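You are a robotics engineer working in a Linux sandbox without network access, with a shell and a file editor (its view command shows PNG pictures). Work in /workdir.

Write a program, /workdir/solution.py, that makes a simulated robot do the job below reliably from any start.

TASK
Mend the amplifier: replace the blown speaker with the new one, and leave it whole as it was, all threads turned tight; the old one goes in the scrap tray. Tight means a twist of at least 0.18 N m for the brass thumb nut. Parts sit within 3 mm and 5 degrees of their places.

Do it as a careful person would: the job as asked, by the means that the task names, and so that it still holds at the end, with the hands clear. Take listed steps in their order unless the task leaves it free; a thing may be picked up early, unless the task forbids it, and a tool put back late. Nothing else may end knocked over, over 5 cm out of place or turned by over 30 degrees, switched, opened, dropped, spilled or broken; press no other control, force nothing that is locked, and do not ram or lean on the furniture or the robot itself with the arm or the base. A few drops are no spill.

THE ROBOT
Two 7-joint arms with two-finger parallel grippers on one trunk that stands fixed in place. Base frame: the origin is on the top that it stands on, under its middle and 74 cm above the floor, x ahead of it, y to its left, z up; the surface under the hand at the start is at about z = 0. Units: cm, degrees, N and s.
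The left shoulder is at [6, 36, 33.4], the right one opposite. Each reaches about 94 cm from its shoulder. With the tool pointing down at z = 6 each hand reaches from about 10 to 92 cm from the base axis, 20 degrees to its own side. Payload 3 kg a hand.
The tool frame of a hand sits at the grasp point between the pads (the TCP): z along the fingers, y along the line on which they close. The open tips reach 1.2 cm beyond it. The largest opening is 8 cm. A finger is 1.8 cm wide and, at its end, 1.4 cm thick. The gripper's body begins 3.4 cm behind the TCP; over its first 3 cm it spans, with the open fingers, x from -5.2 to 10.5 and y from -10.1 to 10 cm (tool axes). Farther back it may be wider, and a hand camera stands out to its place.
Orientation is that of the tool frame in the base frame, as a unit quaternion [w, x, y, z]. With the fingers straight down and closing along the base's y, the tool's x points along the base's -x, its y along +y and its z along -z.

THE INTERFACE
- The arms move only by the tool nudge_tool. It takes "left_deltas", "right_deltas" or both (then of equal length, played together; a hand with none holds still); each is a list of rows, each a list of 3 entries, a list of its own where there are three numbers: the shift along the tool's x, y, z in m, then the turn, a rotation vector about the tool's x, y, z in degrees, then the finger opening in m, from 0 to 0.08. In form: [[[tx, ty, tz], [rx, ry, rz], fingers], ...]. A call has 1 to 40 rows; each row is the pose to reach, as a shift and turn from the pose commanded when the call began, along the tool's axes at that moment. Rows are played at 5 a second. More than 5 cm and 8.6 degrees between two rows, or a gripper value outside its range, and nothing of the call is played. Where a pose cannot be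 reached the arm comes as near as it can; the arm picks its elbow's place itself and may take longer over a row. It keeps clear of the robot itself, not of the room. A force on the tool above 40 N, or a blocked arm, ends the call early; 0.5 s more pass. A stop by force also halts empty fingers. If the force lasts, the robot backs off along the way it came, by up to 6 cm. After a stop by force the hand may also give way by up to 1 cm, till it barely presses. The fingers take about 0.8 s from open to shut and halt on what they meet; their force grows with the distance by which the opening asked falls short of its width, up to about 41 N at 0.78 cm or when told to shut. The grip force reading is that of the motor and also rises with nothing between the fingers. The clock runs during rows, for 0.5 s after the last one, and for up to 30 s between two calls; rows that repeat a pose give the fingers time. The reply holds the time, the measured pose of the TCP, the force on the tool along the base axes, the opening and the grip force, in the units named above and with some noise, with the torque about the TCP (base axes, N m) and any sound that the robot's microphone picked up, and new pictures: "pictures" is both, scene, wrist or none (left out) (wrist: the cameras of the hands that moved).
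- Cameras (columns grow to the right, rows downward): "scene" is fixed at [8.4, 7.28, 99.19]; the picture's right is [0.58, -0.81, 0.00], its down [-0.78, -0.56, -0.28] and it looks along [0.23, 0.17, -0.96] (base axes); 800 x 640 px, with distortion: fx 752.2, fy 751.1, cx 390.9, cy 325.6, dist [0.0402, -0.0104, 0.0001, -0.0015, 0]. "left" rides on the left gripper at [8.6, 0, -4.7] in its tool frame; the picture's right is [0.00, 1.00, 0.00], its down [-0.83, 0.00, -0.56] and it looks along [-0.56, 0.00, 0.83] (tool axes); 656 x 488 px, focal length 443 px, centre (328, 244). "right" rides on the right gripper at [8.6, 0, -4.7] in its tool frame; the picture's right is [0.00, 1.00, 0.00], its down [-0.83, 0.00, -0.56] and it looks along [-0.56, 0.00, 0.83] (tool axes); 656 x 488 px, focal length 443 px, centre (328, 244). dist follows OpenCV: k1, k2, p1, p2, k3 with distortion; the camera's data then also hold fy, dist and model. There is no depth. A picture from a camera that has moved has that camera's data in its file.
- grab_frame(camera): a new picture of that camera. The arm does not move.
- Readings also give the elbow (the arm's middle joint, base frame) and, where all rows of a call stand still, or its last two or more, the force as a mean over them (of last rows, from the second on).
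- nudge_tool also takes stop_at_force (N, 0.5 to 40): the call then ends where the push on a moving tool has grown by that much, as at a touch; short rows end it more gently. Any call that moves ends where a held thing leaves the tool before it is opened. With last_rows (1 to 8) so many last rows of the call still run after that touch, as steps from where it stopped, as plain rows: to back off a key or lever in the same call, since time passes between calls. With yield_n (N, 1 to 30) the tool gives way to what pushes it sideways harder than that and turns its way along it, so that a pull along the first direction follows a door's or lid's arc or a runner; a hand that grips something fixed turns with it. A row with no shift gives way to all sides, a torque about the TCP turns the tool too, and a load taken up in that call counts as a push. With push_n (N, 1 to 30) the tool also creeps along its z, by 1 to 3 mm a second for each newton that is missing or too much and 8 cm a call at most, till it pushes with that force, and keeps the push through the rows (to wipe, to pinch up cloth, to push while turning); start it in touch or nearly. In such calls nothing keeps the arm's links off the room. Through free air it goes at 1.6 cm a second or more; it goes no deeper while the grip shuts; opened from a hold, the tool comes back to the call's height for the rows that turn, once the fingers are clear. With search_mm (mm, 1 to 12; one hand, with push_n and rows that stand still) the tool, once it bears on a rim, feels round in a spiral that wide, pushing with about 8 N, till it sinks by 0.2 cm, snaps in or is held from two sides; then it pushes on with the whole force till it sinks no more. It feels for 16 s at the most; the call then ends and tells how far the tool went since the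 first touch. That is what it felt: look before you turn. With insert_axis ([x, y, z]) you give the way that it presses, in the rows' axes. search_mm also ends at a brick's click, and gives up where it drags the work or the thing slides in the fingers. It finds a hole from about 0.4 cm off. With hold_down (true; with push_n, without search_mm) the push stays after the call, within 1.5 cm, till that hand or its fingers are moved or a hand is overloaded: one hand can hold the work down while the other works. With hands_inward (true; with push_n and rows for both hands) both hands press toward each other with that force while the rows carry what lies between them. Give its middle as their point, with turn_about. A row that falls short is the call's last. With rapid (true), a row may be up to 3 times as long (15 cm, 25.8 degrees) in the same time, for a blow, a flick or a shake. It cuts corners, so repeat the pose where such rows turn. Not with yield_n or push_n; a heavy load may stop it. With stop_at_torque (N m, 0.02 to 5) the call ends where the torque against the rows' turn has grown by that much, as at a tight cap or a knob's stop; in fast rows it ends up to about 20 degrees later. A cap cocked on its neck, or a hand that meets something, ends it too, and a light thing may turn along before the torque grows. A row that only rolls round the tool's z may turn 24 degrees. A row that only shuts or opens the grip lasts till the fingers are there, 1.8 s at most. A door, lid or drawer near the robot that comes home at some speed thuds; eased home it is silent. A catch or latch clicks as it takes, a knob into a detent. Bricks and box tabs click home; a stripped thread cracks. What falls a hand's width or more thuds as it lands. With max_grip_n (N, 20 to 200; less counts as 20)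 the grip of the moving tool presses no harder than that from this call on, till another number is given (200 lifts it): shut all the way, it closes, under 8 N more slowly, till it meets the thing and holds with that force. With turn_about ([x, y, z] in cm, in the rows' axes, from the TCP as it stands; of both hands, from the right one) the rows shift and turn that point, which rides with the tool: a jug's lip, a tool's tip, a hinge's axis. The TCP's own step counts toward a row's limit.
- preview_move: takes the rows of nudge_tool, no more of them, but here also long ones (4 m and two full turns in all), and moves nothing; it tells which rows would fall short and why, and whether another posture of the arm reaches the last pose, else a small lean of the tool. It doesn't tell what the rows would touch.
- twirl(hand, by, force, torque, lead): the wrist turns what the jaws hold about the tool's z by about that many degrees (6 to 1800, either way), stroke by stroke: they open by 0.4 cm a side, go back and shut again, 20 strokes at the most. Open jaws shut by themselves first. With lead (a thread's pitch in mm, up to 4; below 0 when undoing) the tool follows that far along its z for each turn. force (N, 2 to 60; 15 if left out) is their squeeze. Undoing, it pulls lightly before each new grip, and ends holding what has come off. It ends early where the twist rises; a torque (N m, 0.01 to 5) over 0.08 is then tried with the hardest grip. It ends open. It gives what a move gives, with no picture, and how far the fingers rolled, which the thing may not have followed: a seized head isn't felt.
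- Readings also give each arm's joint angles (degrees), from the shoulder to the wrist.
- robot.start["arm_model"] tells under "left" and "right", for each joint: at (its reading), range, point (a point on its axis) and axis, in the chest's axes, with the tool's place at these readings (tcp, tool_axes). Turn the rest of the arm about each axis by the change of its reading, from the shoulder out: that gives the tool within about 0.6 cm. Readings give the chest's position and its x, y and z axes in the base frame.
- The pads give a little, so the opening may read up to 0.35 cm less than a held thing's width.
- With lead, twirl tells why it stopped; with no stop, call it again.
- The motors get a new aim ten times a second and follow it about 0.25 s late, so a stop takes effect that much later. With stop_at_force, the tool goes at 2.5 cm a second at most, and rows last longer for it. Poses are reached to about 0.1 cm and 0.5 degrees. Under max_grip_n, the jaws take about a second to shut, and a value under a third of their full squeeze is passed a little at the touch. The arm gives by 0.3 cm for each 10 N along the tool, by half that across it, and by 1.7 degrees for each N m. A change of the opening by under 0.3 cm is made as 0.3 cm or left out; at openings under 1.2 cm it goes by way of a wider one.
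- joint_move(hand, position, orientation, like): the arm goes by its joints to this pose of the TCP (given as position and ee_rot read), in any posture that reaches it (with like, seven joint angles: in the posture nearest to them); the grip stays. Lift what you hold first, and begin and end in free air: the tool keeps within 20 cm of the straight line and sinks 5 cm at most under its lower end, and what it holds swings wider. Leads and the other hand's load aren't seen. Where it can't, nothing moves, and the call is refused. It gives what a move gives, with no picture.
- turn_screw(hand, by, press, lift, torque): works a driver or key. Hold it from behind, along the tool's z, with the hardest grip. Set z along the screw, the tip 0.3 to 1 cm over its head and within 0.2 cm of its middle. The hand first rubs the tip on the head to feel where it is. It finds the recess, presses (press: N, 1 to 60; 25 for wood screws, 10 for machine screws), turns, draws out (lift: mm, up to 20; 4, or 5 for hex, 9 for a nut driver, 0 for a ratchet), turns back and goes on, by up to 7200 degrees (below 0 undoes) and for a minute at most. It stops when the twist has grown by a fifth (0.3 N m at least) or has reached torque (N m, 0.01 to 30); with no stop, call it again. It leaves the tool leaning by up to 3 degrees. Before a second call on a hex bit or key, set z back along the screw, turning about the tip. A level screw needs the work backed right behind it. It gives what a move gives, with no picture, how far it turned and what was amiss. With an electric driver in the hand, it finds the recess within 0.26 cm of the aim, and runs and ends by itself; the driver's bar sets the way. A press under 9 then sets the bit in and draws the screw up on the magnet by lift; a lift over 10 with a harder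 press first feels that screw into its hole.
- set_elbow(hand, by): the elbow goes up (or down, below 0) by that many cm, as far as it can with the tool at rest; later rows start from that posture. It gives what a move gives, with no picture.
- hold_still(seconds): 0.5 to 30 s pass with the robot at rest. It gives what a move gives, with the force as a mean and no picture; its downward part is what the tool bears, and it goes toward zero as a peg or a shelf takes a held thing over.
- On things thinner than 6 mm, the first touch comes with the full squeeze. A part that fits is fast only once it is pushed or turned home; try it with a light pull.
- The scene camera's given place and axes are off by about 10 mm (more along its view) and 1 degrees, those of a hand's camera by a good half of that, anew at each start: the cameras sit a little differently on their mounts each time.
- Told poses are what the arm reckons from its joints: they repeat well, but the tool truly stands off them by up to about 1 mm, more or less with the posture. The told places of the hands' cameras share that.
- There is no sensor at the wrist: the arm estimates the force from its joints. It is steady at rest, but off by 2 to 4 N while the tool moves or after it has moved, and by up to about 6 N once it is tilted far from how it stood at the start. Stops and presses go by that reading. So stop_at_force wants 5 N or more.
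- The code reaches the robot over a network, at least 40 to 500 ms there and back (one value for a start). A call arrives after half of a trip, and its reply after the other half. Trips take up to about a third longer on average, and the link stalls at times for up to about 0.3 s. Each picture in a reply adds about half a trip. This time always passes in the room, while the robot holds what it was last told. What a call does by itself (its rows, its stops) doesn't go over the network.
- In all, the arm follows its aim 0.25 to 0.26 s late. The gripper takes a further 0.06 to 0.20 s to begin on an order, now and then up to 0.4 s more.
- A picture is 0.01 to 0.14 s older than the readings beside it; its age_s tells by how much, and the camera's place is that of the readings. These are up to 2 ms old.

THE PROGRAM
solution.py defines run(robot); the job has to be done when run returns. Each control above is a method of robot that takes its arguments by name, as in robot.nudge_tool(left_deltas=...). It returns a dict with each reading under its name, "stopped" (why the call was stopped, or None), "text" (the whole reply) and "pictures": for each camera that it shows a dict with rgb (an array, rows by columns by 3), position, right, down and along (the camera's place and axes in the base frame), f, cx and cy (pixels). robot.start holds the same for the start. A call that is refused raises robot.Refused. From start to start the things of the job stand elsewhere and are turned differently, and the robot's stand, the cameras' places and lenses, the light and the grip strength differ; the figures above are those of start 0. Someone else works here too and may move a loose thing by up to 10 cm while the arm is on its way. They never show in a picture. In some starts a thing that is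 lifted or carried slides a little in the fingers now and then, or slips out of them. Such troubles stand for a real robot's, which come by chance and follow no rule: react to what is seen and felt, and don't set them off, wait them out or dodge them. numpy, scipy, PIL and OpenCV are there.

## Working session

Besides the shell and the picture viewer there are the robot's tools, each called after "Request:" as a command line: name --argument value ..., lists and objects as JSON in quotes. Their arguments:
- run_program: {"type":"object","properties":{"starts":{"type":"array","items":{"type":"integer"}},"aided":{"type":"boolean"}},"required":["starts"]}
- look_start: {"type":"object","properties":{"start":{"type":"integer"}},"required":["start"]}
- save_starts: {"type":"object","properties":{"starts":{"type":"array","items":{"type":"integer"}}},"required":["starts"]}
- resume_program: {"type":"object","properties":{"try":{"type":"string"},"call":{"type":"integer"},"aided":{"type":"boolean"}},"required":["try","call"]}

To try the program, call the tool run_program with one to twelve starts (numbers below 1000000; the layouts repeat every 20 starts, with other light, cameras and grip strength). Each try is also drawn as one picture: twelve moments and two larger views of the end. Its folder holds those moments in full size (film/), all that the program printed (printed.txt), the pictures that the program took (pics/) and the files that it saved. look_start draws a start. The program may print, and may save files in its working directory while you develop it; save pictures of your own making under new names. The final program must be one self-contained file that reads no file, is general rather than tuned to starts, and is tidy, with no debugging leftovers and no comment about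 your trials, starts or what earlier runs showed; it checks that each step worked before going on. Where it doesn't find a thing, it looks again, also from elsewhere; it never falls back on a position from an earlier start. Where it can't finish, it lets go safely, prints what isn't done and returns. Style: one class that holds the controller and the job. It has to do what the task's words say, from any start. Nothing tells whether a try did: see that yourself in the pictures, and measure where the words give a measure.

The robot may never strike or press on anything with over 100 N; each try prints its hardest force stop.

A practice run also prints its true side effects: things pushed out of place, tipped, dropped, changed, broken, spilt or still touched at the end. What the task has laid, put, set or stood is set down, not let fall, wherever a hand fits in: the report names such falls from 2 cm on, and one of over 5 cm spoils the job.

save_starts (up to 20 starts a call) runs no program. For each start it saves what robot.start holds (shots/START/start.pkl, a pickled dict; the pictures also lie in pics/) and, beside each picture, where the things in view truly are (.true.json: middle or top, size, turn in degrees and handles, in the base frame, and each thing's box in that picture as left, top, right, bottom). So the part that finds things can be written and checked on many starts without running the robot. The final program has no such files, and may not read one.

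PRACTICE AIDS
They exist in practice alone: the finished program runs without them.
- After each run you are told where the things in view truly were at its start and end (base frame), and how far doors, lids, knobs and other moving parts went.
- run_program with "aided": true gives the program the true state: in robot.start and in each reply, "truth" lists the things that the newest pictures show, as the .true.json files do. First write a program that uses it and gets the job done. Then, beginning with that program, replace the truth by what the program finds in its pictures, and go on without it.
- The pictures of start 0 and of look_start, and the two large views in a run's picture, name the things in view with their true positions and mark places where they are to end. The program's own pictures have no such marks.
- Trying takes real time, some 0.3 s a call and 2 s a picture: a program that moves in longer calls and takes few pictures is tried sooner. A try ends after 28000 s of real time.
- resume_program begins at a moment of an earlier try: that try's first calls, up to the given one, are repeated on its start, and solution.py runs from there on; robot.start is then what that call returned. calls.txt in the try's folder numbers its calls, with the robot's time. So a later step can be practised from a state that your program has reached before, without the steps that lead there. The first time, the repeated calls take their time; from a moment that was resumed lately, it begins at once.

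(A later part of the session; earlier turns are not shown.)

```bash
cd /workdir; cat > dev/log.py <<'EOF'
import sys,re
run,a,b=sys.argv[1],int(sys.argv[2]),int(sys.argv[3]); mode=sys.argv[4] if len(sys.argv)>4 else ''
n=0
for l in open(f'/workdir/runs/{run}/log.txt'):
    l=l.rstrip()
    if not l.startswith(' '): n=int(l.split()[0])
    if not a<=n<=b: continue
    if l.startswith(' '):
        if 'truth' in l and 't' not in mode: continue
        print(l[:330]); continue
    if 'c' in mode: continue
    l=re.sub(r"\|? ?(left|right) joints allow[^|]*",'',l); l=re.sub(r"\|? ?[Pp]ictures?:? [^|]*",'',l)
    l=l.replace('nudge ','').replace('{} ','').replace("'stop_at_",'').replace("{'pictures': 'wrist'}",'PIC').replace(', ',',').replace('the commanded pose is now the measured one','').replace('the force on the tool changed by as much as you asked to stop at','force')
    if 'j' not in mode: l=re.sub(r" j=\S+ el=\S+",'',l)
    print(l[:260])
EOF
python dev/log.py 014_start3 0 30 j | cut -c1-220; python dev/log.py 014_start3 122 140
```

```text
   # STEP survey 0
1 t=0.9 l n=1 p=[42.2,52.09,37.99] F=[0.1,-0.4,-0.5] M=[0.1,-0.04,0.01] gap=8.0 g=0.2 j=[-27,-29,2,140,1,69,-25] el=[-1,32,65]
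2 t=3.1 l n=6 p=[34.0,68.06,38.05] F=[2.0,0.0,-0.3] M=[0.27,0.26,0.02] gap=8.0 g=0.0 j=[-34,-24,-13,135,-6,68,-44] el=[0,34,66]
3 t=4.3 r n=2 p=[54.41,0.35,38.05] F=[-0.5,0.1,0.0] M=[0.13,-0.07,0.03] gap=8.0 g=0.1 j=[32,8,5,101,-1,71,37] el=[16,-29,64]
4 t=7.6 r n=12 p=[29.45,26.05,40.14] F=[0.8,0.7,0.3] M=[0.17,0.21,0.13] gap=8.0 g=0.1 j=[48,33,19,65,20,98,65] el=[20,-17,56]
5 t=8.6 r n=1 PIC p=[29.49,26.01,40.13] F=[0.7,0.8,0.6] M=[0.16,0.17,0.13] gap=8.0 g=0.2 j=[47,33,19,65,20,98,65] el=[20,-17,56]
   # spot cabinet True [29.78 19.01  1.  ][ 0.4 -0.2  0.2] ['0.94/211']
6 t=15.2 r n=4 p=[36.26,18.87,44.6] F=[0.1,1.7,0.6] M=[0.06,0.1,0.28] gap=8.0 g=0.1 j=[40,29,18,64,21,107,60] el=[21,-20,57]
7 t=16.2 r n=1 PIC p=[36.25,18.91,44.56] F=[0.0,1.9,0.5] M=[0.04,0.1,0.31] gap=8.0 g=0.1 j=[40,29,18,64,21,107,60] el=[21,-20,57]
   # spot cabinet True [29.81 19.01  0.96][ 0.2 -0.4  0.2] ['0.94/216']
   # mount [ 0.    0.    0.12  0.06 -0.04 -0.  ] [29.74 18.97  0.91][0.  0.  0.2] [0.45]
8 t=18.6 r n=7 p=[36.1,19.04,25.48] F=[0.6,2.0,1.3] M=[0.03,0.14,0.26] gap=8.0 g=0.0 j=[40,31,17,88,20,83,50] el=[22,-19,56]
9 t=19.6 r n=1 PIC p=[36.1,19.04,25.46] F=[0.3,2.4,0.9] M=[-0.02,0.11,0.28] gap=8.0 g=0.1 j=[40,31,17,88,20,83,50] el=[22,-19,56]
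   # spot cabinet True [29.63 18.91  0.88][ 0.3 -0.3  0.2] ['0.95/216']
   # mount [ 0.    0.    0.11  0.44 -0.25 -0.01] [29.41 18.79  0.91][0.  0.  0.2] [0.44, 0.24]
10 t=22.5 r n=5 p=[26.08,18.72,25.11] F=[-0.2,-1.5,0.3] M=[0.37,0.06,0.03] gap=8.0 g=0.1 j=[54,11,16,117,-4,52,72] el=[12,-23,63]
11 t=24.2 r n=1 PIC p=[25.95,18.77,25.21] F=[0.3,-1.4,-0.9] M=[0.34,0.04,0.08] gap=8.0 g=0.1 j=[54,11,16,117,-4,52,72] el=[12,-23,63]
   # spot cabinet True [29.47 18.76  0.57][-0.1  0.2  0.2] ['0.83/216']
   # mount [-0.    0.57  0.16  0.41 -0.27  0.16] [30.   18.77  0.86][0. 0. 0.] [0.41, 0.22, 0.25]
12 t=27.6 r n=12 p=[31.66,17.35,28.9] F=[-0.5,-0.3,-0.4] M=[0.16,0.0,0.0] gap=8.0 g=0.1 j=[47,21,22,96,-10,82,-4] el=[16,-20,60]
13 t=28.6 r n=1 PIC p=[31.68,17.33,28.85] F=[-0.5,-0.9,-0.1] M=[0.27,-0.05,0.05] gap=8.0 g=0.0 j=[47,21,22,96,-9,82,-4] el=[16,-21,60]
   # spot cabinet True [30.21 18.87  0.85][ 0.  -0.2  0. ] ['1.00/216']
   # mount [ 0.17  0.6   0.17  0.41 -0.26  0.17] [30.03 18.95  0.86][0. 0. 0.] [0.41, 0.25, 0.25, 0.21]
14 t=32.3 r n=13 p=[37.43,16.46,26.05] F=[-0.5,-0.3,0.5] M=[0.22,-0.02,-0.08] gap=8.0 g=0.0 j=[34,17,27,110,-9,56,-90] el=[17,-24,62]
15 t=33.2 r n=1 PIC p=[37.45,16.43,25.98] F=[-0.2,-1.0,1.1] M=[0.32,0.03,-0.05] gap=8.0 g=0.0 j=[34,17,27,110,-9,56,-90] el=[17,-24,62]
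   # spot cabinet True [30.05 19.    0.84][-0.  -0.3  0. ] ['0.83/211']
   # mount [ 0.17  0.58  0.17  0.39 -0.24  0.32] [30.02 18.98  0.86][ 0.   0.  -0.1] [0.37, 0.23, 0.2, 0.32, 0.33]
16 t=36.8 r n=13 p=[32.51,19.65,26.91] F=[1.3,-1.4,0.0] M=[0.19,0.22,0.09] gap=8.0 g=0.1 j=[28,11,38,122,-18,33,-157] el=[15,-26,63]
17 t=37.8 r n=1 PIC p=[32.51,19.66,26.92] F=[1.3,-1.4,-0.1] M=[0.2,0.22,0.08] gap=8.0 g=0.1 j=[28,11,38,122,-18,33,-157] el=[15,-26,63]
   # spot cabinet True [30.07 18.97  0.86][-0.  -0.2 -0.1] ['0.95/210']
   # mount [ 0.16  0.59  0.16  0.4  -0.24  0.34] [30.03 18.97  0.87][ 0.   0.  -0.1] [0.38, 0.25, 0.26, 0.29, 0.32, 0.12]
18 t=39.6 r n=4 p=[29.43,15.34,36.5] F=[-0.1,0.1,-0.9] M=[0.17,-0.22,-0.02] gap=8.0 g=0.0 j=[29,-13,37,138,2,19,-170] el=[3,-32,66]
19 t=40.6 r n=1 PIC p=[29.48,15.34,36.53] F=[0.1,0.0,-0.7] M=[0.12,-0.21,0.07] gap=8.0 g=0.1 j=[29,-13,37,138,2,19,-170] el=[3,-32,66]
   # spot cabinet True [30.09 18.93  0.82][-0.  -0.2 -0.2] ['0.92/216']
   # mount [ 0.21  0.6   0.15  0.4  -0.33  0.46] [30.04 18.97  0.88][ 0.   0.  -0.3] [0.41, 0.25, 0.22, 0.26, 0.37, 0.14, 0.42]
20 t=47.9 r n=30 p=[36.52,18.91,42.07] F=[0.6,0.7,0.6] M=[0.23,0.11,0.07] gap=8.0 g=0.0 j=[-96,-37,128,66,51,116,44] el=[15,-14,56]
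21 t=48.9 r n=1 PIC p=[36.52,18.93,42.09] F=[0.4,1.1,0.5] M=[0.2,0.07,0.06] gap=8.0 g=0.1 j=[-96,-37,128,65,51,116,44] el=[15,-14,56]
   # spot scrap tray True [36.9  -3.25  1.17][ 0.2 -0.  -0.4] ['1.00/55']
   # spot new speaker True [39.09 43.97  0.62][ 0.7 -0.  -6.1] ['0.88/130']
   # STEP plan_places 21
   # STEP take_off_nut 21
22 t=59.3 r n=10 p=[30.08,12.13,14.51] F=[1.2,0.0,0.6] M=[0.26,0.07,0.05] gap=3.63 g=0.1 j=[-55,-32,118,127,42,45,62] el=[0,-15,58]
23 t=60.3 r n=1 PIC p=[30.03,12.21,14.48] F=[0.1,-0.3,0.5] M=[0.26,-0.05,0.07] gap=3.63 g=0.0 j=[-55,-32,118,127,42,45,62] el=[0,-15,58]
   # cab True [30.03 19.01  0.92][ 0.  -0.1 -0.2] ['0.69/86']
   # spot thumb nut True [29.9  12.24  8.18][-0.4 -0.4 -0.2] ['0.95/64']
   # misfit thumb nut [0.1  0.17 0.   0.53]
24 t=63.6 r n=12 {force': 8} p=[30.04,12.15,9.7] F=[-0.2,0.3,0.9] M=[0.18,-0.09,0.15] gap=3.63 g=0.1 j=[-60,-37,125,126,48,41,58] el=[1,-13,56]
25 t=67.4 r n=14 p=[30.0,12.17,9.78] F=[2.3,0.3,1.1] M=[0.02,0.27,0.11] gap=2.36 g=36.9 j=[-86,-24,151,129,23,31,-196] el=[9,-16,59]
26 t=68.6 r n=2 p=[29.99,12.17,9.78] F=[3.0,3.3,-6.6] M=[0.06,0.19,0.09] gap=2.36 g=36.4 j=[-86,-24,151,129,23,31,-196] el=[9,-16,59]
27 t=69.6 r n=1 p=[29.99,12.17,9.78] F=[1.1,0.0,0.9] M=[0.02,0.22,0.1] gap=2.36 g=36.7 j=[-86,-24,151,129,23,32,-196] el=[9,-16,59]
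28 t=73.6 r n=14 p=[30.04,12.21,9.83] F=[0.0,0.1,-0.2] M=[0.24,-0.18,0.03] gap=3.65 g=0.0 j=[-50,-50,114,124,62,52,50] el=[-5,-11,51]
29 t=74.5 r n=1 p=[29.92,12.17,9.7] F=[-0.2,0.0,0.6] M=[0.22,-0.16,0.05] gap=3.65 g=0.1 j=[-50,-49,114,125,63,51,49] el=[-5,-11,52]
30 t=78.3 r n=14 p=[30.01,12.22,9.8] F=[3.5,3.7,0.1] M=[0.15,-0.08,0.12] gap=2.36 g=35.8 j=[-86,-24,151,129,23,31,-197] el=[9,-16,59]
122 t=283.5 r n=2 p=[29.94,25.75,10.45] F=[-0.3,-0.5,-1.0] M=[0.22,-0.12,0.03] gap=2.36 g=36.6
123 t=285.9 r n=8 {force': 14} p=[29.96,25.79,13.33] F=[0.0,0.2,-1.5] M=[0.26,0.06,-0.18] gap=2.36 g=36.8
124 t=287.9 r n=6 p=[25.55,32.09,12.66] F=[0.3,-0.8,-0.3] M=[0.29,0.08,0.03] gap=2.36 g=36.7 right hand out of reach,approached as far as the arm can: row 3 (row 3: the arm would meet the other arm; short by 1.0 cm and 1.0 degrees) 
125 t=289.0 r n=5 p=[25.56,32.07,12.65] F=[0.5,-0.9,-0.5] M=[0.35,0.1,0.01] gap=2.36 g=36.1 right hand out of reach,approached as far as the arm can: row 1 (row 1: the arm would meet the other arm; short by 2.4 cm and 2.0 degrees) 
126 t=289.9 r n=1 PIC p=[25.55,32.07,12.65] F=[0.3,-0.9,-0.4] M=[0.34,0.07,0.01] gap=2.36 g=36.3
   # grip thumb nut [-0.05 -0.01  1.48][-0.1 -0.1  0. ] ['0.87/46', '0.91/46', '0.83/48', '0.80/46']
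127 t=291.2 r n=9 p=[25.56,32.07,12.65] F=[0.3,-0.9,-0.4] M=[0.33,0.09,0.01] gap=2.36 g=36.8 right hand out of reach,approached as far as the arm can: row 1 (row 1: the arm would meet the other arm; short by 1.5 cm and 1.0 degrees) 
128 t=293.5 r n=37 {force': 7} p=[25.14,32.74,11.78] F=[1.2,-0.4,0.6] M=[0.43,-0.11,-0.03] gap=2.36 g=37.0 right hand out of reach,approached as far as the arm can: row 4 (row 4: the arm would meet the other arm; short by 0.4 cm and 0.0 degrees) 
129 t=294.5 r n=3 p=[25.14,32.74,11.78] F=[1.3,-0.3,0.6] M=[0.44,-0.11,-0.03] gap=2.36 g=36.6 right hand out of reach,approached as far as the arm can: row 1 (row 1: the arm would meet the other arm; short by 2.0 cm and 0.0 degrees) 
   # TROUBLE LookupError('something is in the way of the thumb nut')
   # STEP take_off_nut 129
130 t=300.1 r n=22 p=[25.01,0.97,12.09] F=[0.6,0.8,-0.8] M=[0.26,0.09,0.13] gap=2.36 g=36.6
131 t=301.5 r n=3 p=[24.98,0.96,5.3] F=[0.6,-0.4,-0.7] M=[0.3,-0.12,0.06] gap=2.36 g=35.8
132 t=302.5 r n=1 PIC p=[24.98,0.91,5.29] F=[1.4,-0.1,-0.1] M=[0.25,-0.06,0.03] gap=2.36 g=36.5
   # grip thumb nut [-0.05 -0.01  1.51][0.1 0.1 0. ] ['1.00/46', '1.00/46', '1.00/47', '1.00/46']
133 t=303.9 r n=2 p=[24.94,0.93,3.64] F=[1.3,0.4,0.6] M=[0.29,0.03,0.02] gap=2.36 g=36.3
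134 t=305.7 r n=5 {force': 7} p=[24.99,0.93,2.37] F=[1.8,-1.4,1.0] M=[0.38,0.08,0.05] gap=2.36 g=37.0 stopped in row 5 (right hand): the force on the tool changed by as much as was asked; the commanded pose now lies on the row's line,as far along as the tool g
135 t=307.0 r n=2 {force': 7} p=[24.98,0.92,2.36] F=[1.2,-0.9,0.2] M=[0.38,0.11,0.02] gap=2.36 g=36.6 stopped in row 2 (right hand): the force on the tool changed by as much as was asked; the commanded pose now lies on the row's line,as far along as the tool g
136 t=308.2 r n=1 p=[24.99,0.92,2.35] F=[1.2,-1.0,0.9] M=[0.37,0.11,0.0] gap=3.55 g=0.1
137 t=310.0 r n=5 p=[24.93,0.91,8.3] F=[0.9,-0.5,-0.8] M=[0.23,0.1,0.05] gap=3.55 g=0.0
138 t=311.0 r n=1 PIC p=[24.92,0.93,8.29] F=[1.2,-0.5,-0.7] M=[0.22,0.12,0.04] gap=3.55 g=0.1
   # spot thumb nut True [24.99  0.9   0.9 ][ 0.   0.2 89.6] ['1.00/64']
   # STEP take_off_bar 138
139 t=312.5 r n=2 p=[24.98,0.96,11.76] F=[0.7,-1.0,-0.2] M=[0.23,-0.06,0.03] gap=3.55 g=0.0
140 t=314.7 r n=7 p=[29.93,19.01,14.48] F=[0.6,-1.8,-0.8] M=[0.44,0.06,-0.07] gap=3.55 g=0.1
```

```bash
cd /workdir; grep -n "above 40\|40 N\|blocked\|out of reach" runs/014_start0/log.txt | cut -c1-460 | head -20; echo; python dev/log.py 014_start3 175 235 ct | cut -c1-250
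```

```text
173:131 t=289.6 r nudge n=6 {} p=[25.58, 32.15, 12.6] F=[0.7, -0.4, 2.6] M=[0.0, 0.04, -0.16] gap=2.34 g=32.8 j=[28, 70, 70, 83, -67, 73, -154] el=[30, -15, 41] right hand out of reach, approached as far as the arm can: row 3 (row 3: the arm would meet the other arm; short by 0.8 cm and 1.0 degrees) | right joints allow a turn about the tool's z of: [10.0, -50.0]
174:132 t=290.5 r nudge n=4 {} p=[25.54, 32.14, 12.59] F=[0.4, -0.5, 2.6] M=[0.03, 0.0, -0.17] gap=2.34 g=32.8 j=[28, 70, 69, 84, -67, 73, -154] el=[30, -15, 41] right hand out of reach, approached as far as the arm can: row 1 (row 1: the arm would meet the other arm; short by 3.0 cm and 3.0 degrees) | right joints allow a turn about the tool's z of: [10.0, -50.0]
178:134 t=292.6 r nudge n=9 {} p=[25.47, 32.2, 12.56] F=[0.1, -1.3, 2.1] M=[0.16, -0.04, -0.15] gap=2.34 g=33.3 j=[28, 70, 69, 83, -67, 73, -154] el=[30, -15, 41] right hand out of reach, approached as far as the arm can: row 1 (row 1: the arm would meet the other arm; short by 1.4 cm and 1.0 degrees) | right joints allow a turn about the tool's z of: [0.0, -50.0]
179:135 t=294.4 r nudge n=36 {'stop_at_force': 7} p=[25.18, 32.59, 11.92] F=[0.7, -1.4, 2.0] M=[0.19, 0.03, -0.14] gap=2.34 g=32.7 j=[26, 82, 81, 82, -81, 82, -153] el=[31, -15, 36] right hand out of reach, approached as far as the arm can: row 3 (row 3: the arm would meet the other arm; short by 0.4 cm and 0.0 degrees) | right joints allow a turn about the tool's z of: [40.0, -50.0]
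180:136 t=295.3 r nudge n=3 {} p=[25.18, 32.6, 11.97] F=[0.8, -1.2, 1.7] M=[0.19, 0.06, -0.15] gap=2.34 g=33.5 j=[26, 82, 81, 82, -81, 82, -153] el=[31, -15, 36] right hand out of reach, approached as far as the arm can: row 1 (row 1: the arm would meet the other arm; short by 2.0 cm and 0.0 degrees) | right joints allow a turn about the tool's z of: [40.0, -50.0]
307:211 t=432.7 l nudge n=5 {'stop_at_force': 11} p=[30.17, 18.8, 6.87] F=[-2.1, -0.9, -1.5] M=[0.11, -0.17, 0.14] gap=5.37 g=41.4 j=[-70, -3, 112, 172, 23, 7, -90] el=[12, 29, 65] left joints allow a turn about the tool's z of: [130.0, -240.0] | stops so far: 1, the hardest at 40 N | stopped in row 5 (left hand): the force on the tool passed its limit at 40 N (the readings are from after the stop); the commanded pose is now the measured one
308:212 t=433.9 l nudge n=2 {'stop_at_force': 11} p=[30.11, 18.86, 6.68] F=[0.7, -1.4, -2.1] M=[0.04, 0.03, -0.06] gap=5.37 g=41.8 j=[-77, -4, 122, 172, 29, 7, -94] el=[11, 28, 65] left joints allow a turn about the tool's z of: [130.0, -240.0] | stops so far: 2, the hardest at 40 N | stopped in row 2 (left hand): the force on the tool passed its limit at 40 N (the readings are from after the stop); the commanded pose is now the measured one
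309:213 t=435.2 l nudge n=1 {'stop_at_force': 11} p=[30.18, 18.84, 6.59] F=[-0.4, -2.9, -1.8] M=[0.26, -0.04, 0.04] gap=5.37 g=41.4 j=[-80, -4, 124, 172, 32, 7, -96] el=[11, 28, 65] left joints allow a turn about the tool's z of: [130.0, -240.0] | stops so far: 3, the hardest at 40 N | stopped in row 1 (left hand): the force on the tool passed its limit at 40 N (the readings are from after the stop); the commanded pose is now the measured one
310:214 t=436.4 l nudge n=1 {'stop_at_force': 11} p=[29.99, 18.85, 6.63] F=[-1.7, -1.6, -4.7] M=[0.26, -0.2, -0.04] gap=5.34 g=41.0 j=[-78, -4, 122, 172, 29, 7, -94] el=[12, 28, 65] left joints allow a turn about the tool's z of: [120.0, -240.0] | stops so far: 3, the hardest at 40 N | stopped in row 1 (left hand): the force on the tool changed by as much as was asked; the commanded pose now lies on the row's line, as far along as the tool got
311:215 t=437.6 l nudge n=1 {} p=[30.02, 18.84, 6.55] F=[-1.9, -0.9, -1.5] M=[0.15, -0.13, 0.07] gap=6.45 g=0.1 j=[-80, -4, 125, 172, 32, 7, -96] el=[11, 28, 65] left joints allow a turn about the tool's z of: [120.0, -240.0] | stops so far: 3, the hardest at 40 N
312:216 t=440.5 l nudge n=5 {} p=[30.07, 18.82, 12.55] F=[-1.3, -1.0, -0.3] M=[0.02, -0.13, -0.18] gap=6.45 g=0.1 j=[-23, -39, 76, 169, 65, 43, -117] el=[-8, 21, 59] left joints allow a turn about the tool's z of: [120.0, -240.0] | stops so far: 3, the hardest at 40 N
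313:217 t=441.5 l nudge n=1 {'pictures': 'wrist'} p=[30.07, 18.82, 12.52] F=[-1.3, -0.9, -0.2] M=[0.01, -0.13, -0.18] gap=6.45 g=0.1 j=[-23, -39, 76, 169, 65, 43, -117] el=[-8, 22, 59] left joints allow a turn about the tool's z of: [120.0, -240.0] | stops so far: 3, the hardest at 40 N
318:218 t=443.6 l nudge n=6 {} p=[27.75, 15.05, 26.34] F=[-0.2, 0.7, 0.2] M=[-0.1, 0.24, -0.11] gap=6.45 g=0.1 j=[-7, -70, 70, 158, 30, 72, -97] el=[-22, 25, 47] left joints allow a turn about the tool's z of: [160.0, -50.0] | stops so far: 3, the hardest at 40 N
319:219 t=444.5 l nudge n=1 {'pictures': 'wrist'} p=[27.76, 15.04, 26.3] F=[-0.6, 0.2, 0.3] M=[-0.05, 0.2, -0.09] gap=6.45 g=0.0 j=[-7, -70, 70, 158, 30, 72, -97] el=[-22, 25, 47] left joints allow a turn about the tool's z of: [160.0, -50.0] | stops so far: 3, the hardest at 40 N
322:220 t=450.2 l nudge n=10 {} p=[29.95, 18.83, 12.59] F=[-2.1, 0.7, 1.8] M=[-0.06, -0.19, 0.06] gap=7.35 g=0.1 j=[-25, -48, 81, 169, 71, 51, -91] el=[-11, 19, 55] left joints allow a turn about the tool's z of: [140.0, -210.0] | stops so far: 3, the hardest at 40 N
323:221 t=451.1 l nudge n=1 {'pictures': 'wrist'} p=[29.94, 18.82, 12.59] F=[-2.0, 0.6, 1.4] M=[-0.08, -0.15, 0.08] gap=7.35 g=0.1 j=[-25, -48, 81, 169, 71, 51, -91] el=[-11, 19, 55] left joints allow a turn about the tool's z of: [140.0, -210.0] | stops so far: 3, the hardest at 40 N
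326:222 t=452.5 l nudge n=2 {} p=[29.94, 18.75, 9.19] F=[0.6, 0.2, 1.2] M=[-0.02, 0.13, 0.02] gap=7.35 g=0.1 j=[-34, -44, 92, 167, 79, 45, -95] el=[-8, 17, 56] left joints allow a turn about the tool's z of: [150.0, -210.0] | stops so far: 3, the hardest at 40 N
327:223 t=454.6 l nudge n=7 {'stop_at_force': 8} p=[29.96, 18.9, 6.68] F=[-0.7, 1.0, 1.5] M=[0.01, -0.11, 0.14] gap=7.35 g=0.2 j=[-41, -43, 101, 165, 85, 42, -99] el=[-6, 15, 56] left joints allow a turn about the tool's z of: [110.0, -210.0] | stops so far: 3, the hardest at 40 N
328:224 t=456.5 l nudge n=1 {} p=[29.95, 18.91, 6.6] F=[-2.5, -1.0, 1.9] M=[0.22, -0.29, 0.07] gap=5.28 g=41.1 j=[-41, -43, 102, 165, 85, 42, -100] el=[-6, 15, 56] left joints allow a turn about the tool's z of: [110.0, -210.0] | stops so far: 3, the hardest at 40 N
329:225 t=458.6 l nudge n=7 {'stop_at_force': 14} p=[29.98, 18.9, 9.42] F=[-3.4, -0.1, -2.9] M=[0.03, -0.31, -0.04] gap=5.28 g=41.1 j=[-33, -44, 91, 167, 78, 45, -95] el=[-8, 17, 56] left joints allow a turn about the tool's z of: [150.0, -210.0] | stops so far: 3, the hardest at 40 N

   # truth [('new spe', [39.4, 43.9, 3.4], -96.0, 0), ('clamp b', [19.9, -1.0, 1.4], -90.0, 0), ('brass t', [25.0, 0.9, 1.5], 23.0, 0), ('brass t', [25.9, -5.0, 1.5], -38.0, 0), ('blown s', [37.5, -3.1, 3.8], -90.0, 0), ('practic', [32.6, 19.0, 4.9],
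   # spot cabinet True [29.38 19.34  1.27][ 0.1 -0.1 -0.1] ['0.99/216']
   # mount [ 0.   -0.    0.32  0.01 -0.01 -0.  ] [29.37 19.32  0.94][ 0.   0.  -0.1] [0.1]
   # truth [('new spe', [39.4, 43.9, 3.4], -96.0, 0), ('clamp b', [19.9, -1.0, 1.4], -90.0, 0), ('brass t', [25.0, 0.9, 1.5], 23.0, 0), ('brass t', [25.9, -5.0, 1.5], -38.0, 0), ('blown s', [37.5, -3.1, 3.8], -90.0, 0), ('practic', [32.6, 19.0, 4.9],
   # spot cabinet True [29.36 19.28  0.97][ 0.1 -0.2 -0.2] ['0.93/216']
   # mount [-0.    0.    0.35  0.12 -0.09 -0.01] [29.34 19.21  0.94][ 0.   0.  -0.1] [0.13, 0.23]
   # truth [('new spe', [39.4, 43.9, 3.4], -96.0, 0), ('clamp b', [19.9, -1.0, 1.4], -90.0, 0), ('brass t', [25.0, 0.9, 1.5], 23.0, 0), ('brass t', [25.9, -5.0, 1.5], -38.0, 0), ('blown s', [37.5, -3.1, 3.8], -90.0, 0), ('practic', [32.6, 19.0, 4.9],
   # spot cabinet True [29.39 19.15  0.89][ 0.  -0.  -0.2] ['1.00/213']
   # mount [ 0.01  0.14  0.31  0.14 -0.22  0.57] [29.49 19.22  0.98][ 0.   0.  -0.7] [0.14, 0.32, 0.33]
   # truth [('new spe', [39.4, 43.9, 3.4], -96.0, 0), ('clamp b', [19.9, -1.0, 1.4], -90.0, 0), ('brass t', [25.0, 0.9, 1.5], 23.0, 0), ('brass t', [25.9, -5.0, 1.5], -38.0, 0), ('blown s', [37.5, -3.1, 3.8], -90.0, 0), ('practic', [32.6, 19.0, 4.9],
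   # spot cabinet True [30.   19.41  0.97][-0.1 -0.1 -0.7] ['0.86/216']
   # mount [-0.38  0.35  0.33  0.15 -0.23  0.54] [29.87 18.99  1.  ][ 0.   0.  -0.7] [0.15, 0.46, 0.29, 0.17]
   # truth [('new spe', [39.4, 43.9, 3.4], -96.0, 0), ('clamp b', [19.9, -1.0, 1.4], -90.0, 0), ('brass t', [25.0, 0.9, 1.5], 23.0, 0), ('brass t', [25.9, -5.0, 1.5], -38.0, 0), ('blown s', [37.5, -3.1, 3.8], -90.0, 0), ('practic', [32.6, 19.0, 4.9],
   # spot cabinet True [29.82 18.98  0.95][-0.2 -0.  -0.7] ['0.88/203']
   # mount [-0.35  0.36  0.3   0.16 -0.26  0.46] [29.86 19.    1.02][ 0.   0.  -0.6] [0.15, 0.45, 0.3, 0.31, 0.26]
   # truth [('new spe', [39.4, 43.9, 3.4], -96.0, 0), ('clamp b', [19.9, -1.0, 1.4], -90.0, 0), ('brass t', [25.0, 0.9, 1.5], 23.0, 0), ('brass t', [25.9, -5.0, 1.5], -38.0, 0), ('blown s', [37.5, -3.1, 3.8], -90.0, 0), ('practic', [32.6, 19.0, 4.9],
   # spot cabinet True [29.9  19.01  0.96][ 0.   0.  -0.7] ['0.82/212']
   # mount [-0.32  0.39  0.31  0.2  -0.3   0.54] [29.87 19.    1.01][ 0.   0.  -0.7] [0.16, 0.5, 0.26, 0.34, 0.18, 0.35]
   # truth [('new spe', [39.4, 43.9, 3.4], -96.0, 0), ('clamp b', [19.9, -1.0, 1.4], -90.0, 0), ('brass t', [25.0, 0.9, 1.5], 23.0, 0), ('brass t', [25.9, -5.0, 1.5], -38.0, 0), ('blown s', [37.5, -3.1, 3.8], -90.0, 0), ('practic', [32.6, 19.0, 4.9],
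   # spot cabinet True [29.9  19.03  0.93][ 0.  -0.1 -0.8] ['1.00/216']
   # mount [-0.34  0.38  0.29  0.16 -0.27  0.49] [29.88 19.01  1.02][ 0.   0.  -0.7] [0.14, 0.5, 0.25, 0.36, 0.26, 0.33, 0.24]
   # truth [('new spe', [39.4, 43.9, 3.4], -96.0, 0), ('clamp b', [19.9, -1.0, 1.4], -90.0, 0), ('brass t', [25.0, 0.9, 1.5], 23.0, 0), ('brass t', [25.9, -5.0, 1.5], -38.0, 0), ('blown s', [37.5, -3.1, 3.8], -90.0, 0), ('practic', [32.6, 19.0, 4.9],
   # spot new speaker True [38.85 43.84  0.99][-0.   0.2 -6.7] ['0.93/136']
   # truth [('new spe', [39.4, 43.9, 3.4], -96.0, 0), ('clamp b', [19.9, -1.0, 1.4], -90.0, 0), ('brass t', [25.0, 0.9, 1.5], 23.0, 0), ('brass t', [25.9, -5.0, 1.5], -38.0, 0), ('blown s', [37.5, -3.1, 3.8], -90.0, 0), ('practic', [32.6, 19.0, 4.9],
   # spot new speaker True [38.83 43.89  1.03][ 0.2 -0.1 -6.8] ['0.91/117']
   # truth [('new spe', [30.5, 19.0, 13.8], -90.0, 1), ('clamp b', [19.9, -1.0, 1.4], -90.0, 0), ('brass t', [25.0, 0.9, 1.5], 23.0, 0), ('brass t', [25.9, -5.0, 1.5], -38.0, 0), ('blown s', [37.5, -3.1, 3.8], -90.0, 0), ('practic', [32.6, 19.0, 4.9]
   # grip new speaker [0.02 0.02 4.44][ -0.2  -0.3 -20. ] ['0.85/86', '0.85/86', '0.48/90', '0.44/84']
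   # cab True [29.91 18.98  1.05][ 0.1 -0.3 -0.6] ['0.82/71']
   # truth [('new spe', [30.4, 19.0, 4.6], -90.0, 0), ('clamp b', [19.9, -1.0, 1.4], -90.0, 0), ('brass t', [25.0, 0.9, 1.5], 23.0, 0), ('brass t', [25.9, -5.0, 1.5], -38.0, 0), ('blown s', [37.5, -3.1, 3.8], -90.0, 0), ('practic', [32.6, 18.9, 4.9],
   # cab True [29.93 18.98  1.03][ 0.1 -0.3 -0.6] ['0.96/64']
   # spot new speaker True [29.87 19.08  2.27][ 0.3 -0.1 -0.5] ['0.90/118']
   # misfit new speaker [0.12 0.04 0.12 0.33]
   # STEP fit_bar 208
   # truth [('new spe', [30.4, 19.0, 4.6], -90.0, 0), ('clamp b', [19.9, -1.0, 1.4], -90.0, 0), ('brass t', [25.0, 0.9, 1.5], 23.0, 0), ('brass t', [25.9, -5.0, 1.5], -38.0, 0), ('blown s', [37.5, -3.1, 3.8], -90.0, 0), ('practic', [32.6, 18.9, 4.9],
   # spot clamp bar True [19.87 -0.97  0.9 ][-0.   0.  -0.4] ['0.99/88']
   # truth [('new spe', [30.4, 19.0, 4.6], -90.0, 0), ('clamp b', [30.0, 18.9, 11.7], -91.0, 0), ('brass t', [25.0, 0.9, 1.5], 23.0, 0), ('brass t', [25.9, -5.0, 1.5], -38.0, 0), ('blown s', [37.5, -3.1, 3.8], -90.0, 0), ('practic', [32.6, 18.9, 4.9]
   # grip clamp bar [ 0.06 -0.01  1.63][ 0.2  0.1 90.1] ['0.76/38', '0.79/38', '0.80/40', '0.50/38']
   # cab True [29.92 18.98  0.93][-0.1 -0.1 -0.2] ['0.88/67']
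   # truth [('new spe', [30.4, 19.0, 4.6], -90.0, 0), ('clamp b', [29.9, 19.0, 7.6], -90.0, 0), ('brass t', [25.0, 0.9, 1.5], 23.0, 0), ('brass t', [25.9, -5.0, 1.5], -38.0, 0), ('blown s', [37.5, -3.1, 3.8], -90.0, 0), ('practic', [32.6, 18.9, 4.9],
   # cab True [29.96 18.93  0.87][-0.1 -0.1 -0.2] ['1.00/88']
   # spot clamp bar True [29.95 19.07  7.  ][ 0.5 -0.2 -0.4] ['0.78/90']
   # misfit clamp bar [0.13 0.07 0.2  0.58]
   # STEP fit_nut 226
   # truth [('new spe', [30.4, 19.0, 4.6], -90.0, 0), ('clamp b', [29.9, 19.0, 7.6], -90.0, 0), ('brass t', [25.0, 0.9, 1.5], 23.0, 0), ('brass t', [25.9, -5.0, 1.5], -38.0, 0), ('blown s', [37.5, -3.1, 3.8], -90.0, 0), ('practic', [32.6, 18.9, 4.9],
   # spot thumb nut True [24.97  0.9   0.98][ 0.   0.2 89.6] ['1.00/64']
```

```bash
cd /workdir; python dev/log.py 014_start3 235 275; python dev/log.py 014_start3 300 330
```

```text
235 t=490.5 r n=15 p=[29.87,25.77,12.94] F=[0.9,-1.2,-1.7] M=[0.46,0.06,0.06] gap=2.51 g=45.2
236 t=491.5 r n=1 PIC p=[29.81,25.76,12.93] F=[0.7,-0.9,-1.6] M=[0.42,0.01,0.06] gap=2.51 g=45.1
   # grip thumb nut [-0.06 -0.02  1.65][  0.2   0.3 -20.4] ['0.94/51', '0.92/51', '0.94/51', '0.94/50']
   # cab True [29.86 18.95  0.84][-0.1  0.  -0. ] ['0.62/50']
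237 t=492.9 r n=2 p=[29.94,25.78,11.5] F=[1.4,-0.9,-0.3] M=[0.37,0.2,0.12] gap=2.51 g=45.0
238 t=494.3 r n=3 p=[29.9,25.76,10.8] F=[1.0,0.4,0.9] M=[0.23,0.06,0.15] gap=2.51 g=45.0
239 t=496.1 r n=5 p=[29.9,25.74,10.23] F=[1.5,-0.3,2.5] M=[0.1,0.19,0.17] gap=2.51 g=45.0
240 t=498.9 r n=10 p=[29.97,25.75,10.17] F=[1.9,-2.2,4.6] M=[0.27,0.05,0.14] gap=2.51 g=44.5
241 t=500.1 r n=2 p=[29.97,25.75,10.17] F=[2.0,2.0,-3.0] M=[0.33,0.03,0.11] gap=2.51 g=45.2
242 t=501.4 r n=2 p=[29.97,25.75,10.17] F=[2.4,3.8,-7.2] M=[0.34,0.01,0.1] gap=2.51 g=44.9
243 t=502.4 r n=1 p=[29.97,25.75,10.17] F=[1.4,-1.1,2.5] M=[0.27,0.05,0.12] gap=2.51 g=44.9
244 t=506.0 r n=13 p=[29.89,25.73,10.11] F=[2.1,0.2,-1.1] M=[0.14,0.16,-0.12] gap=3.59 g=0.0
245 t=507.0 r n=1 p=[29.94,25.75,9.95] F=[2.0,-0.3,0.3] M=[0.21,0.19,0.01] gap=3.59 g=0.0
246 t=511.6 r n=14 {torque': 0.35} p=[29.92,25.75,9.85] F=[1.2,1.1,-0.2] M=[0.04,0.11,0.03] gap=2.36 g=38.4
247 t=515.6 r n=14 p=[29.94,25.72,9.82] F=[0.6,0.3,0.9] M=[0.23,0.02,0.07] gap=3.65 g=0.0
248 t=516.7 r n=1 p=[29.83,25.76,9.93] F=[0.5,1.0,-0.8] M=[0.14,-0.04,0.09] gap=3.65 g=0.2
249 t=520.5 r n=14 {torque': 0.35} p=[29.94,25.74,9.85] F=[2.4,-3.2,1.4] M=[0.06,-0.02,0.06] gap=2.34 g=44.7
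250 t=524.7 r n=14 p=[29.85,25.79,9.82] F=[0.9,0.2,0.0] M=[0.03,0.09,0.0] gap=3.65 g=0.0
251 t=525.7 r n=1 p=[29.83,25.81,9.82] F=[0.7,-0.1,-0.4] M=[0.06,0.07,-0.03] gap=3.65 g=0.0
252 t=530.5 r n=14 {torque': 0.35} p=[29.9,25.76,9.74] F=[3.8,0.1,-0.4] M=[0.37,-0.14,0.01] gap=2.36 g=36.6
253 t=534.3 r n=14 p=[29.85,25.75,9.77] F=[0.8,0.7,-0.5] M=[-0.01,0.14,0.1] gap=3.65 g=0.0
254 t=535.3 r n=1 p=[29.85,25.75,9.76] F=[1.6,0.1,-0.4] M=[0.02,0.22,0.09] gap=3.65 g=0.0
255 t=539.7 r n=14 {torque': 0.35} p=[29.95,25.75,9.73] F=[4.6,2.9,0.3] M=[-0.05,0.05,0.02] gap=2.34 g=44.6
256 t=543.9 r n=14 p=[29.87,25.76,9.67] F=[0.2,0.8,-0.5] M=[0.25,-0.02,0.08] gap=3.65 g=0.1
257 t=544.9 r n=1 p=[29.88,25.76,9.68] F=[0.2,0.9,-1.1] M=[0.29,-0.01,0.1] gap=3.65 g=0.1
258 t=549.2 r n=14 {torque': 0.35} p=[29.94,25.76,9.61] F=[5.0,1.7,0.3] M=[0.3,0.28,0.09] gap=2.36 g=36.5
259 t=550.8 r n=1 p=[29.93,25.75,9.6] F=[1.2,0.0,0.2] M=[0.25,0.25,0.06] gap=3.65 g=0.0
260 t=552.4 r n=3 p=[29.89,25.82,13.6] F=[0.0,0.9,-1.0] M=[0.16,0.01,-0.01] gap=3.65 g=0.2
   # STEP fit_nut 260
261 t=555.3 r n=11 p=[25.76,-5.02,11.94] F=[1.7,0.9,-0.6] M=[0.04,0.21,-0.15] gap=3.65 g=0.1
262 t=556.5 r n=2 p=[25.97,-5.1,8.5] F=[1.7,-0.3,1.7] M=[0.35,0.12,0.13] gap=3.65 g=0.0
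263 t=557.5 r n=1 PIC p=[25.96,-5.1,8.52] F=[1.9,-0.2,1.4] M=[0.35,0.12,0.11] gap=3.65 g=0.2
   # spot thumb nut True [25.84 -5.03  1.12][ 0.  -0.5 29.7] ['1.00/64']
264 t=558.9 r n=2 p=[25.84,-4.96,5.01] F=[1.9,-0.5,0.4] M=[0.25,0.07,0.09] gap=3.65 g=0.0
265 t=561.1 r n=7 {force': 8} p=[25.85,-5.08,2.51] F=[1.3,0.3,0.7] M=[0.22,-0.05,0.08] gap=3.65 g=0.0
266 t=563.0 r n=1 p=[25.85,-5.09,2.52] F=[1.1,0.2,0.9] M=[0.2,-0.1,0.08] gap=2.34 g=44.5
267 t=565.3 r n=8 {force': 14} p=[25.82,-5.11,5.32] F=[1.6,0.6,-1.8] M=[0.06,0.14,0.0] gap=2.34 g=44.1
268 t=566.9 r n=3 p=[25.8,-5.08,12.09] F=[0.8,1.2,-1.1] M=[0.1,0.02,0.15] gap=2.34 g=44.4
269 t=571.5 r n=19 p=[29.8,12.29,13.01] F=[0.1,-0.8,-0.1] M=[0.12,-0.07,-0.01] gap=2.34 g=44.9
270 t=572.5 r n=1 PIC p=[29.8,12.25,13.06] F=[1.1,-0.1,0.0] M=[0.04,0.02,-0.07] gap=2.34 g=44.1
   # grip thumb nut [-0.17  0.01  1.66][-0.1 -0.3 -0.1] ['0.94/47', '0.94/47', '0.94/47', '0.43/46']
   # cab True [29.84 18.91  0.77][ 0.1  0.  -0.2] ['0.68/50']
271 t=574.0 r n=2 p=[30.02,12.02,11.36] F=[1.1,0.3,-0.4] M=[0.12,0.17,0.0] gap=2.34 g=45.0
272 t=575.4 r n=3 p=[29.9,12.13,10.82] F=[0.9,0.9,0.0] M=[0.17,0.02,-0.01] gap=2.34 g=44.3
273 t=577.4 r n=6 p=[30.0,12.13,10.24] F=[2.6,-2.5,5.9] M=[0.22,0.23,0.04] gap=2.34 g=44.5
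274 t=580.2 r n=10 p=[29.85,12.12,10.18] F=[-3.0,-2.9,6.2] M=[0.19,0.15,-0.12] gap=2.34 g=44.3
275 t=581.4 r n=2 p=[29.85,12.12,10.18] F=[-2.2,-0.2,-1.5] M=[0.23,0.11,-0.13] gap=2.34 g=44.3
300 t=646.0 r n=1 p=[29.86,12.15,9.68] F=[1.6,-0.1,-0.1] M=[0.21,-0.02,0.0] gap=3.59 g=0.1
301 t=650.2 r n=14 {torque': 0.35} p=[30.0,12.1,9.59] F=[2.9,0.8,0.9] M=[0.31,-0.19,0.11] gap=2.49 g=44.9
302 t=654.0 r n=14 p=[29.91,12.07,9.61] F=[0.6,0.7,0.6] M=[0.14,0.06,0.0] gap=3.59 g=0.1
303 t=655.0 r n=1 p=[29.89,12.11,9.69] F=[0.2,0.0,-0.1] M=[0.25,-0.06,-0.05] gap=3.59 g=0.1
304 t=660.5 r n=14 {torque': 0.35} p=[29.95,12.09,9.59] F=[3.9,0.9,0.2] M=[0.52,0.13,-0.06] gap=2.49 g=44.6
305 t=664.3 r n=14 p=[29.92,12.08,9.56] F=[1.6,0.1,-0.4] M=[0.25,0.23,0.07] gap=3.59 g=0.1
306 t=665.3 r n=1 p=[29.87,12.23,9.58] F=[1.4,0.2,0.0] M=[0.18,0.18,0.05] gap=3.59 g=0.1
307 t=668.0 r n=14 {torque': 0.35} p=[29.86,12.27,9.51] F=[1.1,-1.0,0.2] M=[0.26,0.18,0.29] gap=2.38 g=39.8 stopped in row 9 (right hand): the torque grew by the amount asked; 
308 t=669.6 r n=3 p=[29.84,12.21,9.61] F=[0.3,0.2,-0.1] M=[0.16,0.06,-0.14] gap=3.55 g=0.2
309 t=670.6 r n=1 p=[29.86,12.15,9.47] F=[0.4,0.7,0.3] M=[0.09,0.04,-0.11] gap=3.55 g=0.0
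310 t=674.4 r n=32 {torque': 0.3} p=[29.89,12.16,9.46] F=[0.3,-0.7,-1.0] M=[0.49,0.01,-0.23] gap=2.36 g=40.5 stopped in row 11 (right hand): the torque grew by the amount asked; 
   # twist -0.12000000000000001 2.36
311 t=676.7 r n=7 p=[29.84,12.16,9.46] F=[1.7,0.2,-0.8] M=[0.36,0.09,0.07] gap=3.65 g=0.0
312 t=677.8 r n=1 p=[29.93,12.06,9.55] F=[1.5,1.6,-0.6] M=[0.23,0.01,0.08] gap=3.65 g=0.0
313 t=679.4 r n=14 {torque': 0.35} p=[29.9,12.1,9.5] F=[0.7,0.3,0.2] M=[0.03,-0.1,0.12] gap=2.45 g=40.2 stopped in row 3 (right hand): the torque grew by the amount asked; 
314 t=681.6 r n=6 p=[29.93,12.12,9.5] F=[2.0,-0.3,-0.4] M=[0.31,0.25,0.06] gap=3.65 g=0.0
315 t=682.6 r n=1 p=[29.86,12.08,9.49] F=[1.3,0.1,-0.5] M=[0.2,0.14,0.03] gap=3.65 g=0.0
316 t=686.3 r n=32 {torque': 0.3} p=[29.88,12.12,9.4] F=[1.7,-0.6,-0.4] M=[0.36,0.2,-0.09] gap=2.36 g=35.3 stopped in row 12 (right hand): the torque grew by the amount asked; 
   # twist -0.12 2.36
317 t=688.7 r n=7 p=[29.87,12.11,9.42] F=[1.0,-0.2,0.0] M=[0.27,0.05,0.03] gap=3.65 g=0.1
318 t=689.6 r n=1 p=[29.87,12.11,9.41] F=[0.9,0.8,0.9] M=[0.19,0.02,-0.01] gap=3.65 g=0.0
319 t=691.3 r n=14 {torque': 0.35} p=[29.9,12.08,9.41] F=[1.1,-0.5,0.8] M=[0.06,0.11,0.12] gap=2.43 g=40.5 stopped in row 3 (right hand): the torque grew by the amount asked; 
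320 t=693.5 r n=6 p=[29.91,12.04,9.38] F=[2.7,-0.7,0.1] M=[0.31,0.23,0.05] gap=3.65 g=0.0
321 t=694.4 r n=1 p=[29.87,12.21,9.41] F=[1.6,-0.7,-0.2] M=[0.36,0.02,0.08] gap=3.65 g=0.0
322 t=698.2 r n=32 {torque': 0.3} p=[29.83,12.21,9.49] F=[-0.2,-0.5,0.3] M=[0.17,0.03,-0.05] gap=2.36 g=36.2 stopped in row 13 (right hand): the torque grew by the amount asked; 
   # twist -0.13 2.36
323 t=700.6 r n=7 p=[29.83,12.16,9.52] F=[1.3,0.1,0.2] M=[0.21,0.23,-0.02] gap=3.65 g=0.1
324 t=701.6 r n=1 p=[29.85,12.14,9.42] F=[1.3,-0.6,0.0] M=[0.26,0.23,0.06] gap=3.65 g=0.1
325 t=703.0 r n=14 {torque': 0.35} p=[29.9,12.12,9.42] F=[0.7,-0.3,0.9] M=[0.41,0.08,-0.02] gap=2.45 g=41.2 stopped in row 3 (right hand): the torque grew by the amount asked; 
326 t=705.2 r n=6 p=[29.87,12.17,9.41] F=[0.1,0.0,-0.2] M=[0.07,-0.05,0.15] gap=3.55 g=0.0
327 t=706.2 r n=1 p=[29.88,12.07,9.38] F=[1.0,0.1,0.0] M=[0.03,0.03,0.2] gap=3.55 g=0.0
328 t=710.1 r n=32 {torque': 0.3} p=[29.87,12.07,9.38] F=[0.8,-0.6,1.1] M=[0.21,0.14,0.15] gap=2.36 g=36.1 stopped in row 13 (right hand): the torque grew by the amount asked; 
   # twist -0.05000000000000002 2.36
329 t=712.7 r n=7 p=[29.93,12.05,9.4] F=[1.2,0.2,-0.6] M=[0.21,0.01,-0.09] gap=3.55 g=0.1
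330 t=713.7 r n=1 p=[29.83,12.14,9.39] F=[1.5,-0.4,-1.8] M=[0.2,0.08,-0.07] gap=3.55 g=0.1
```

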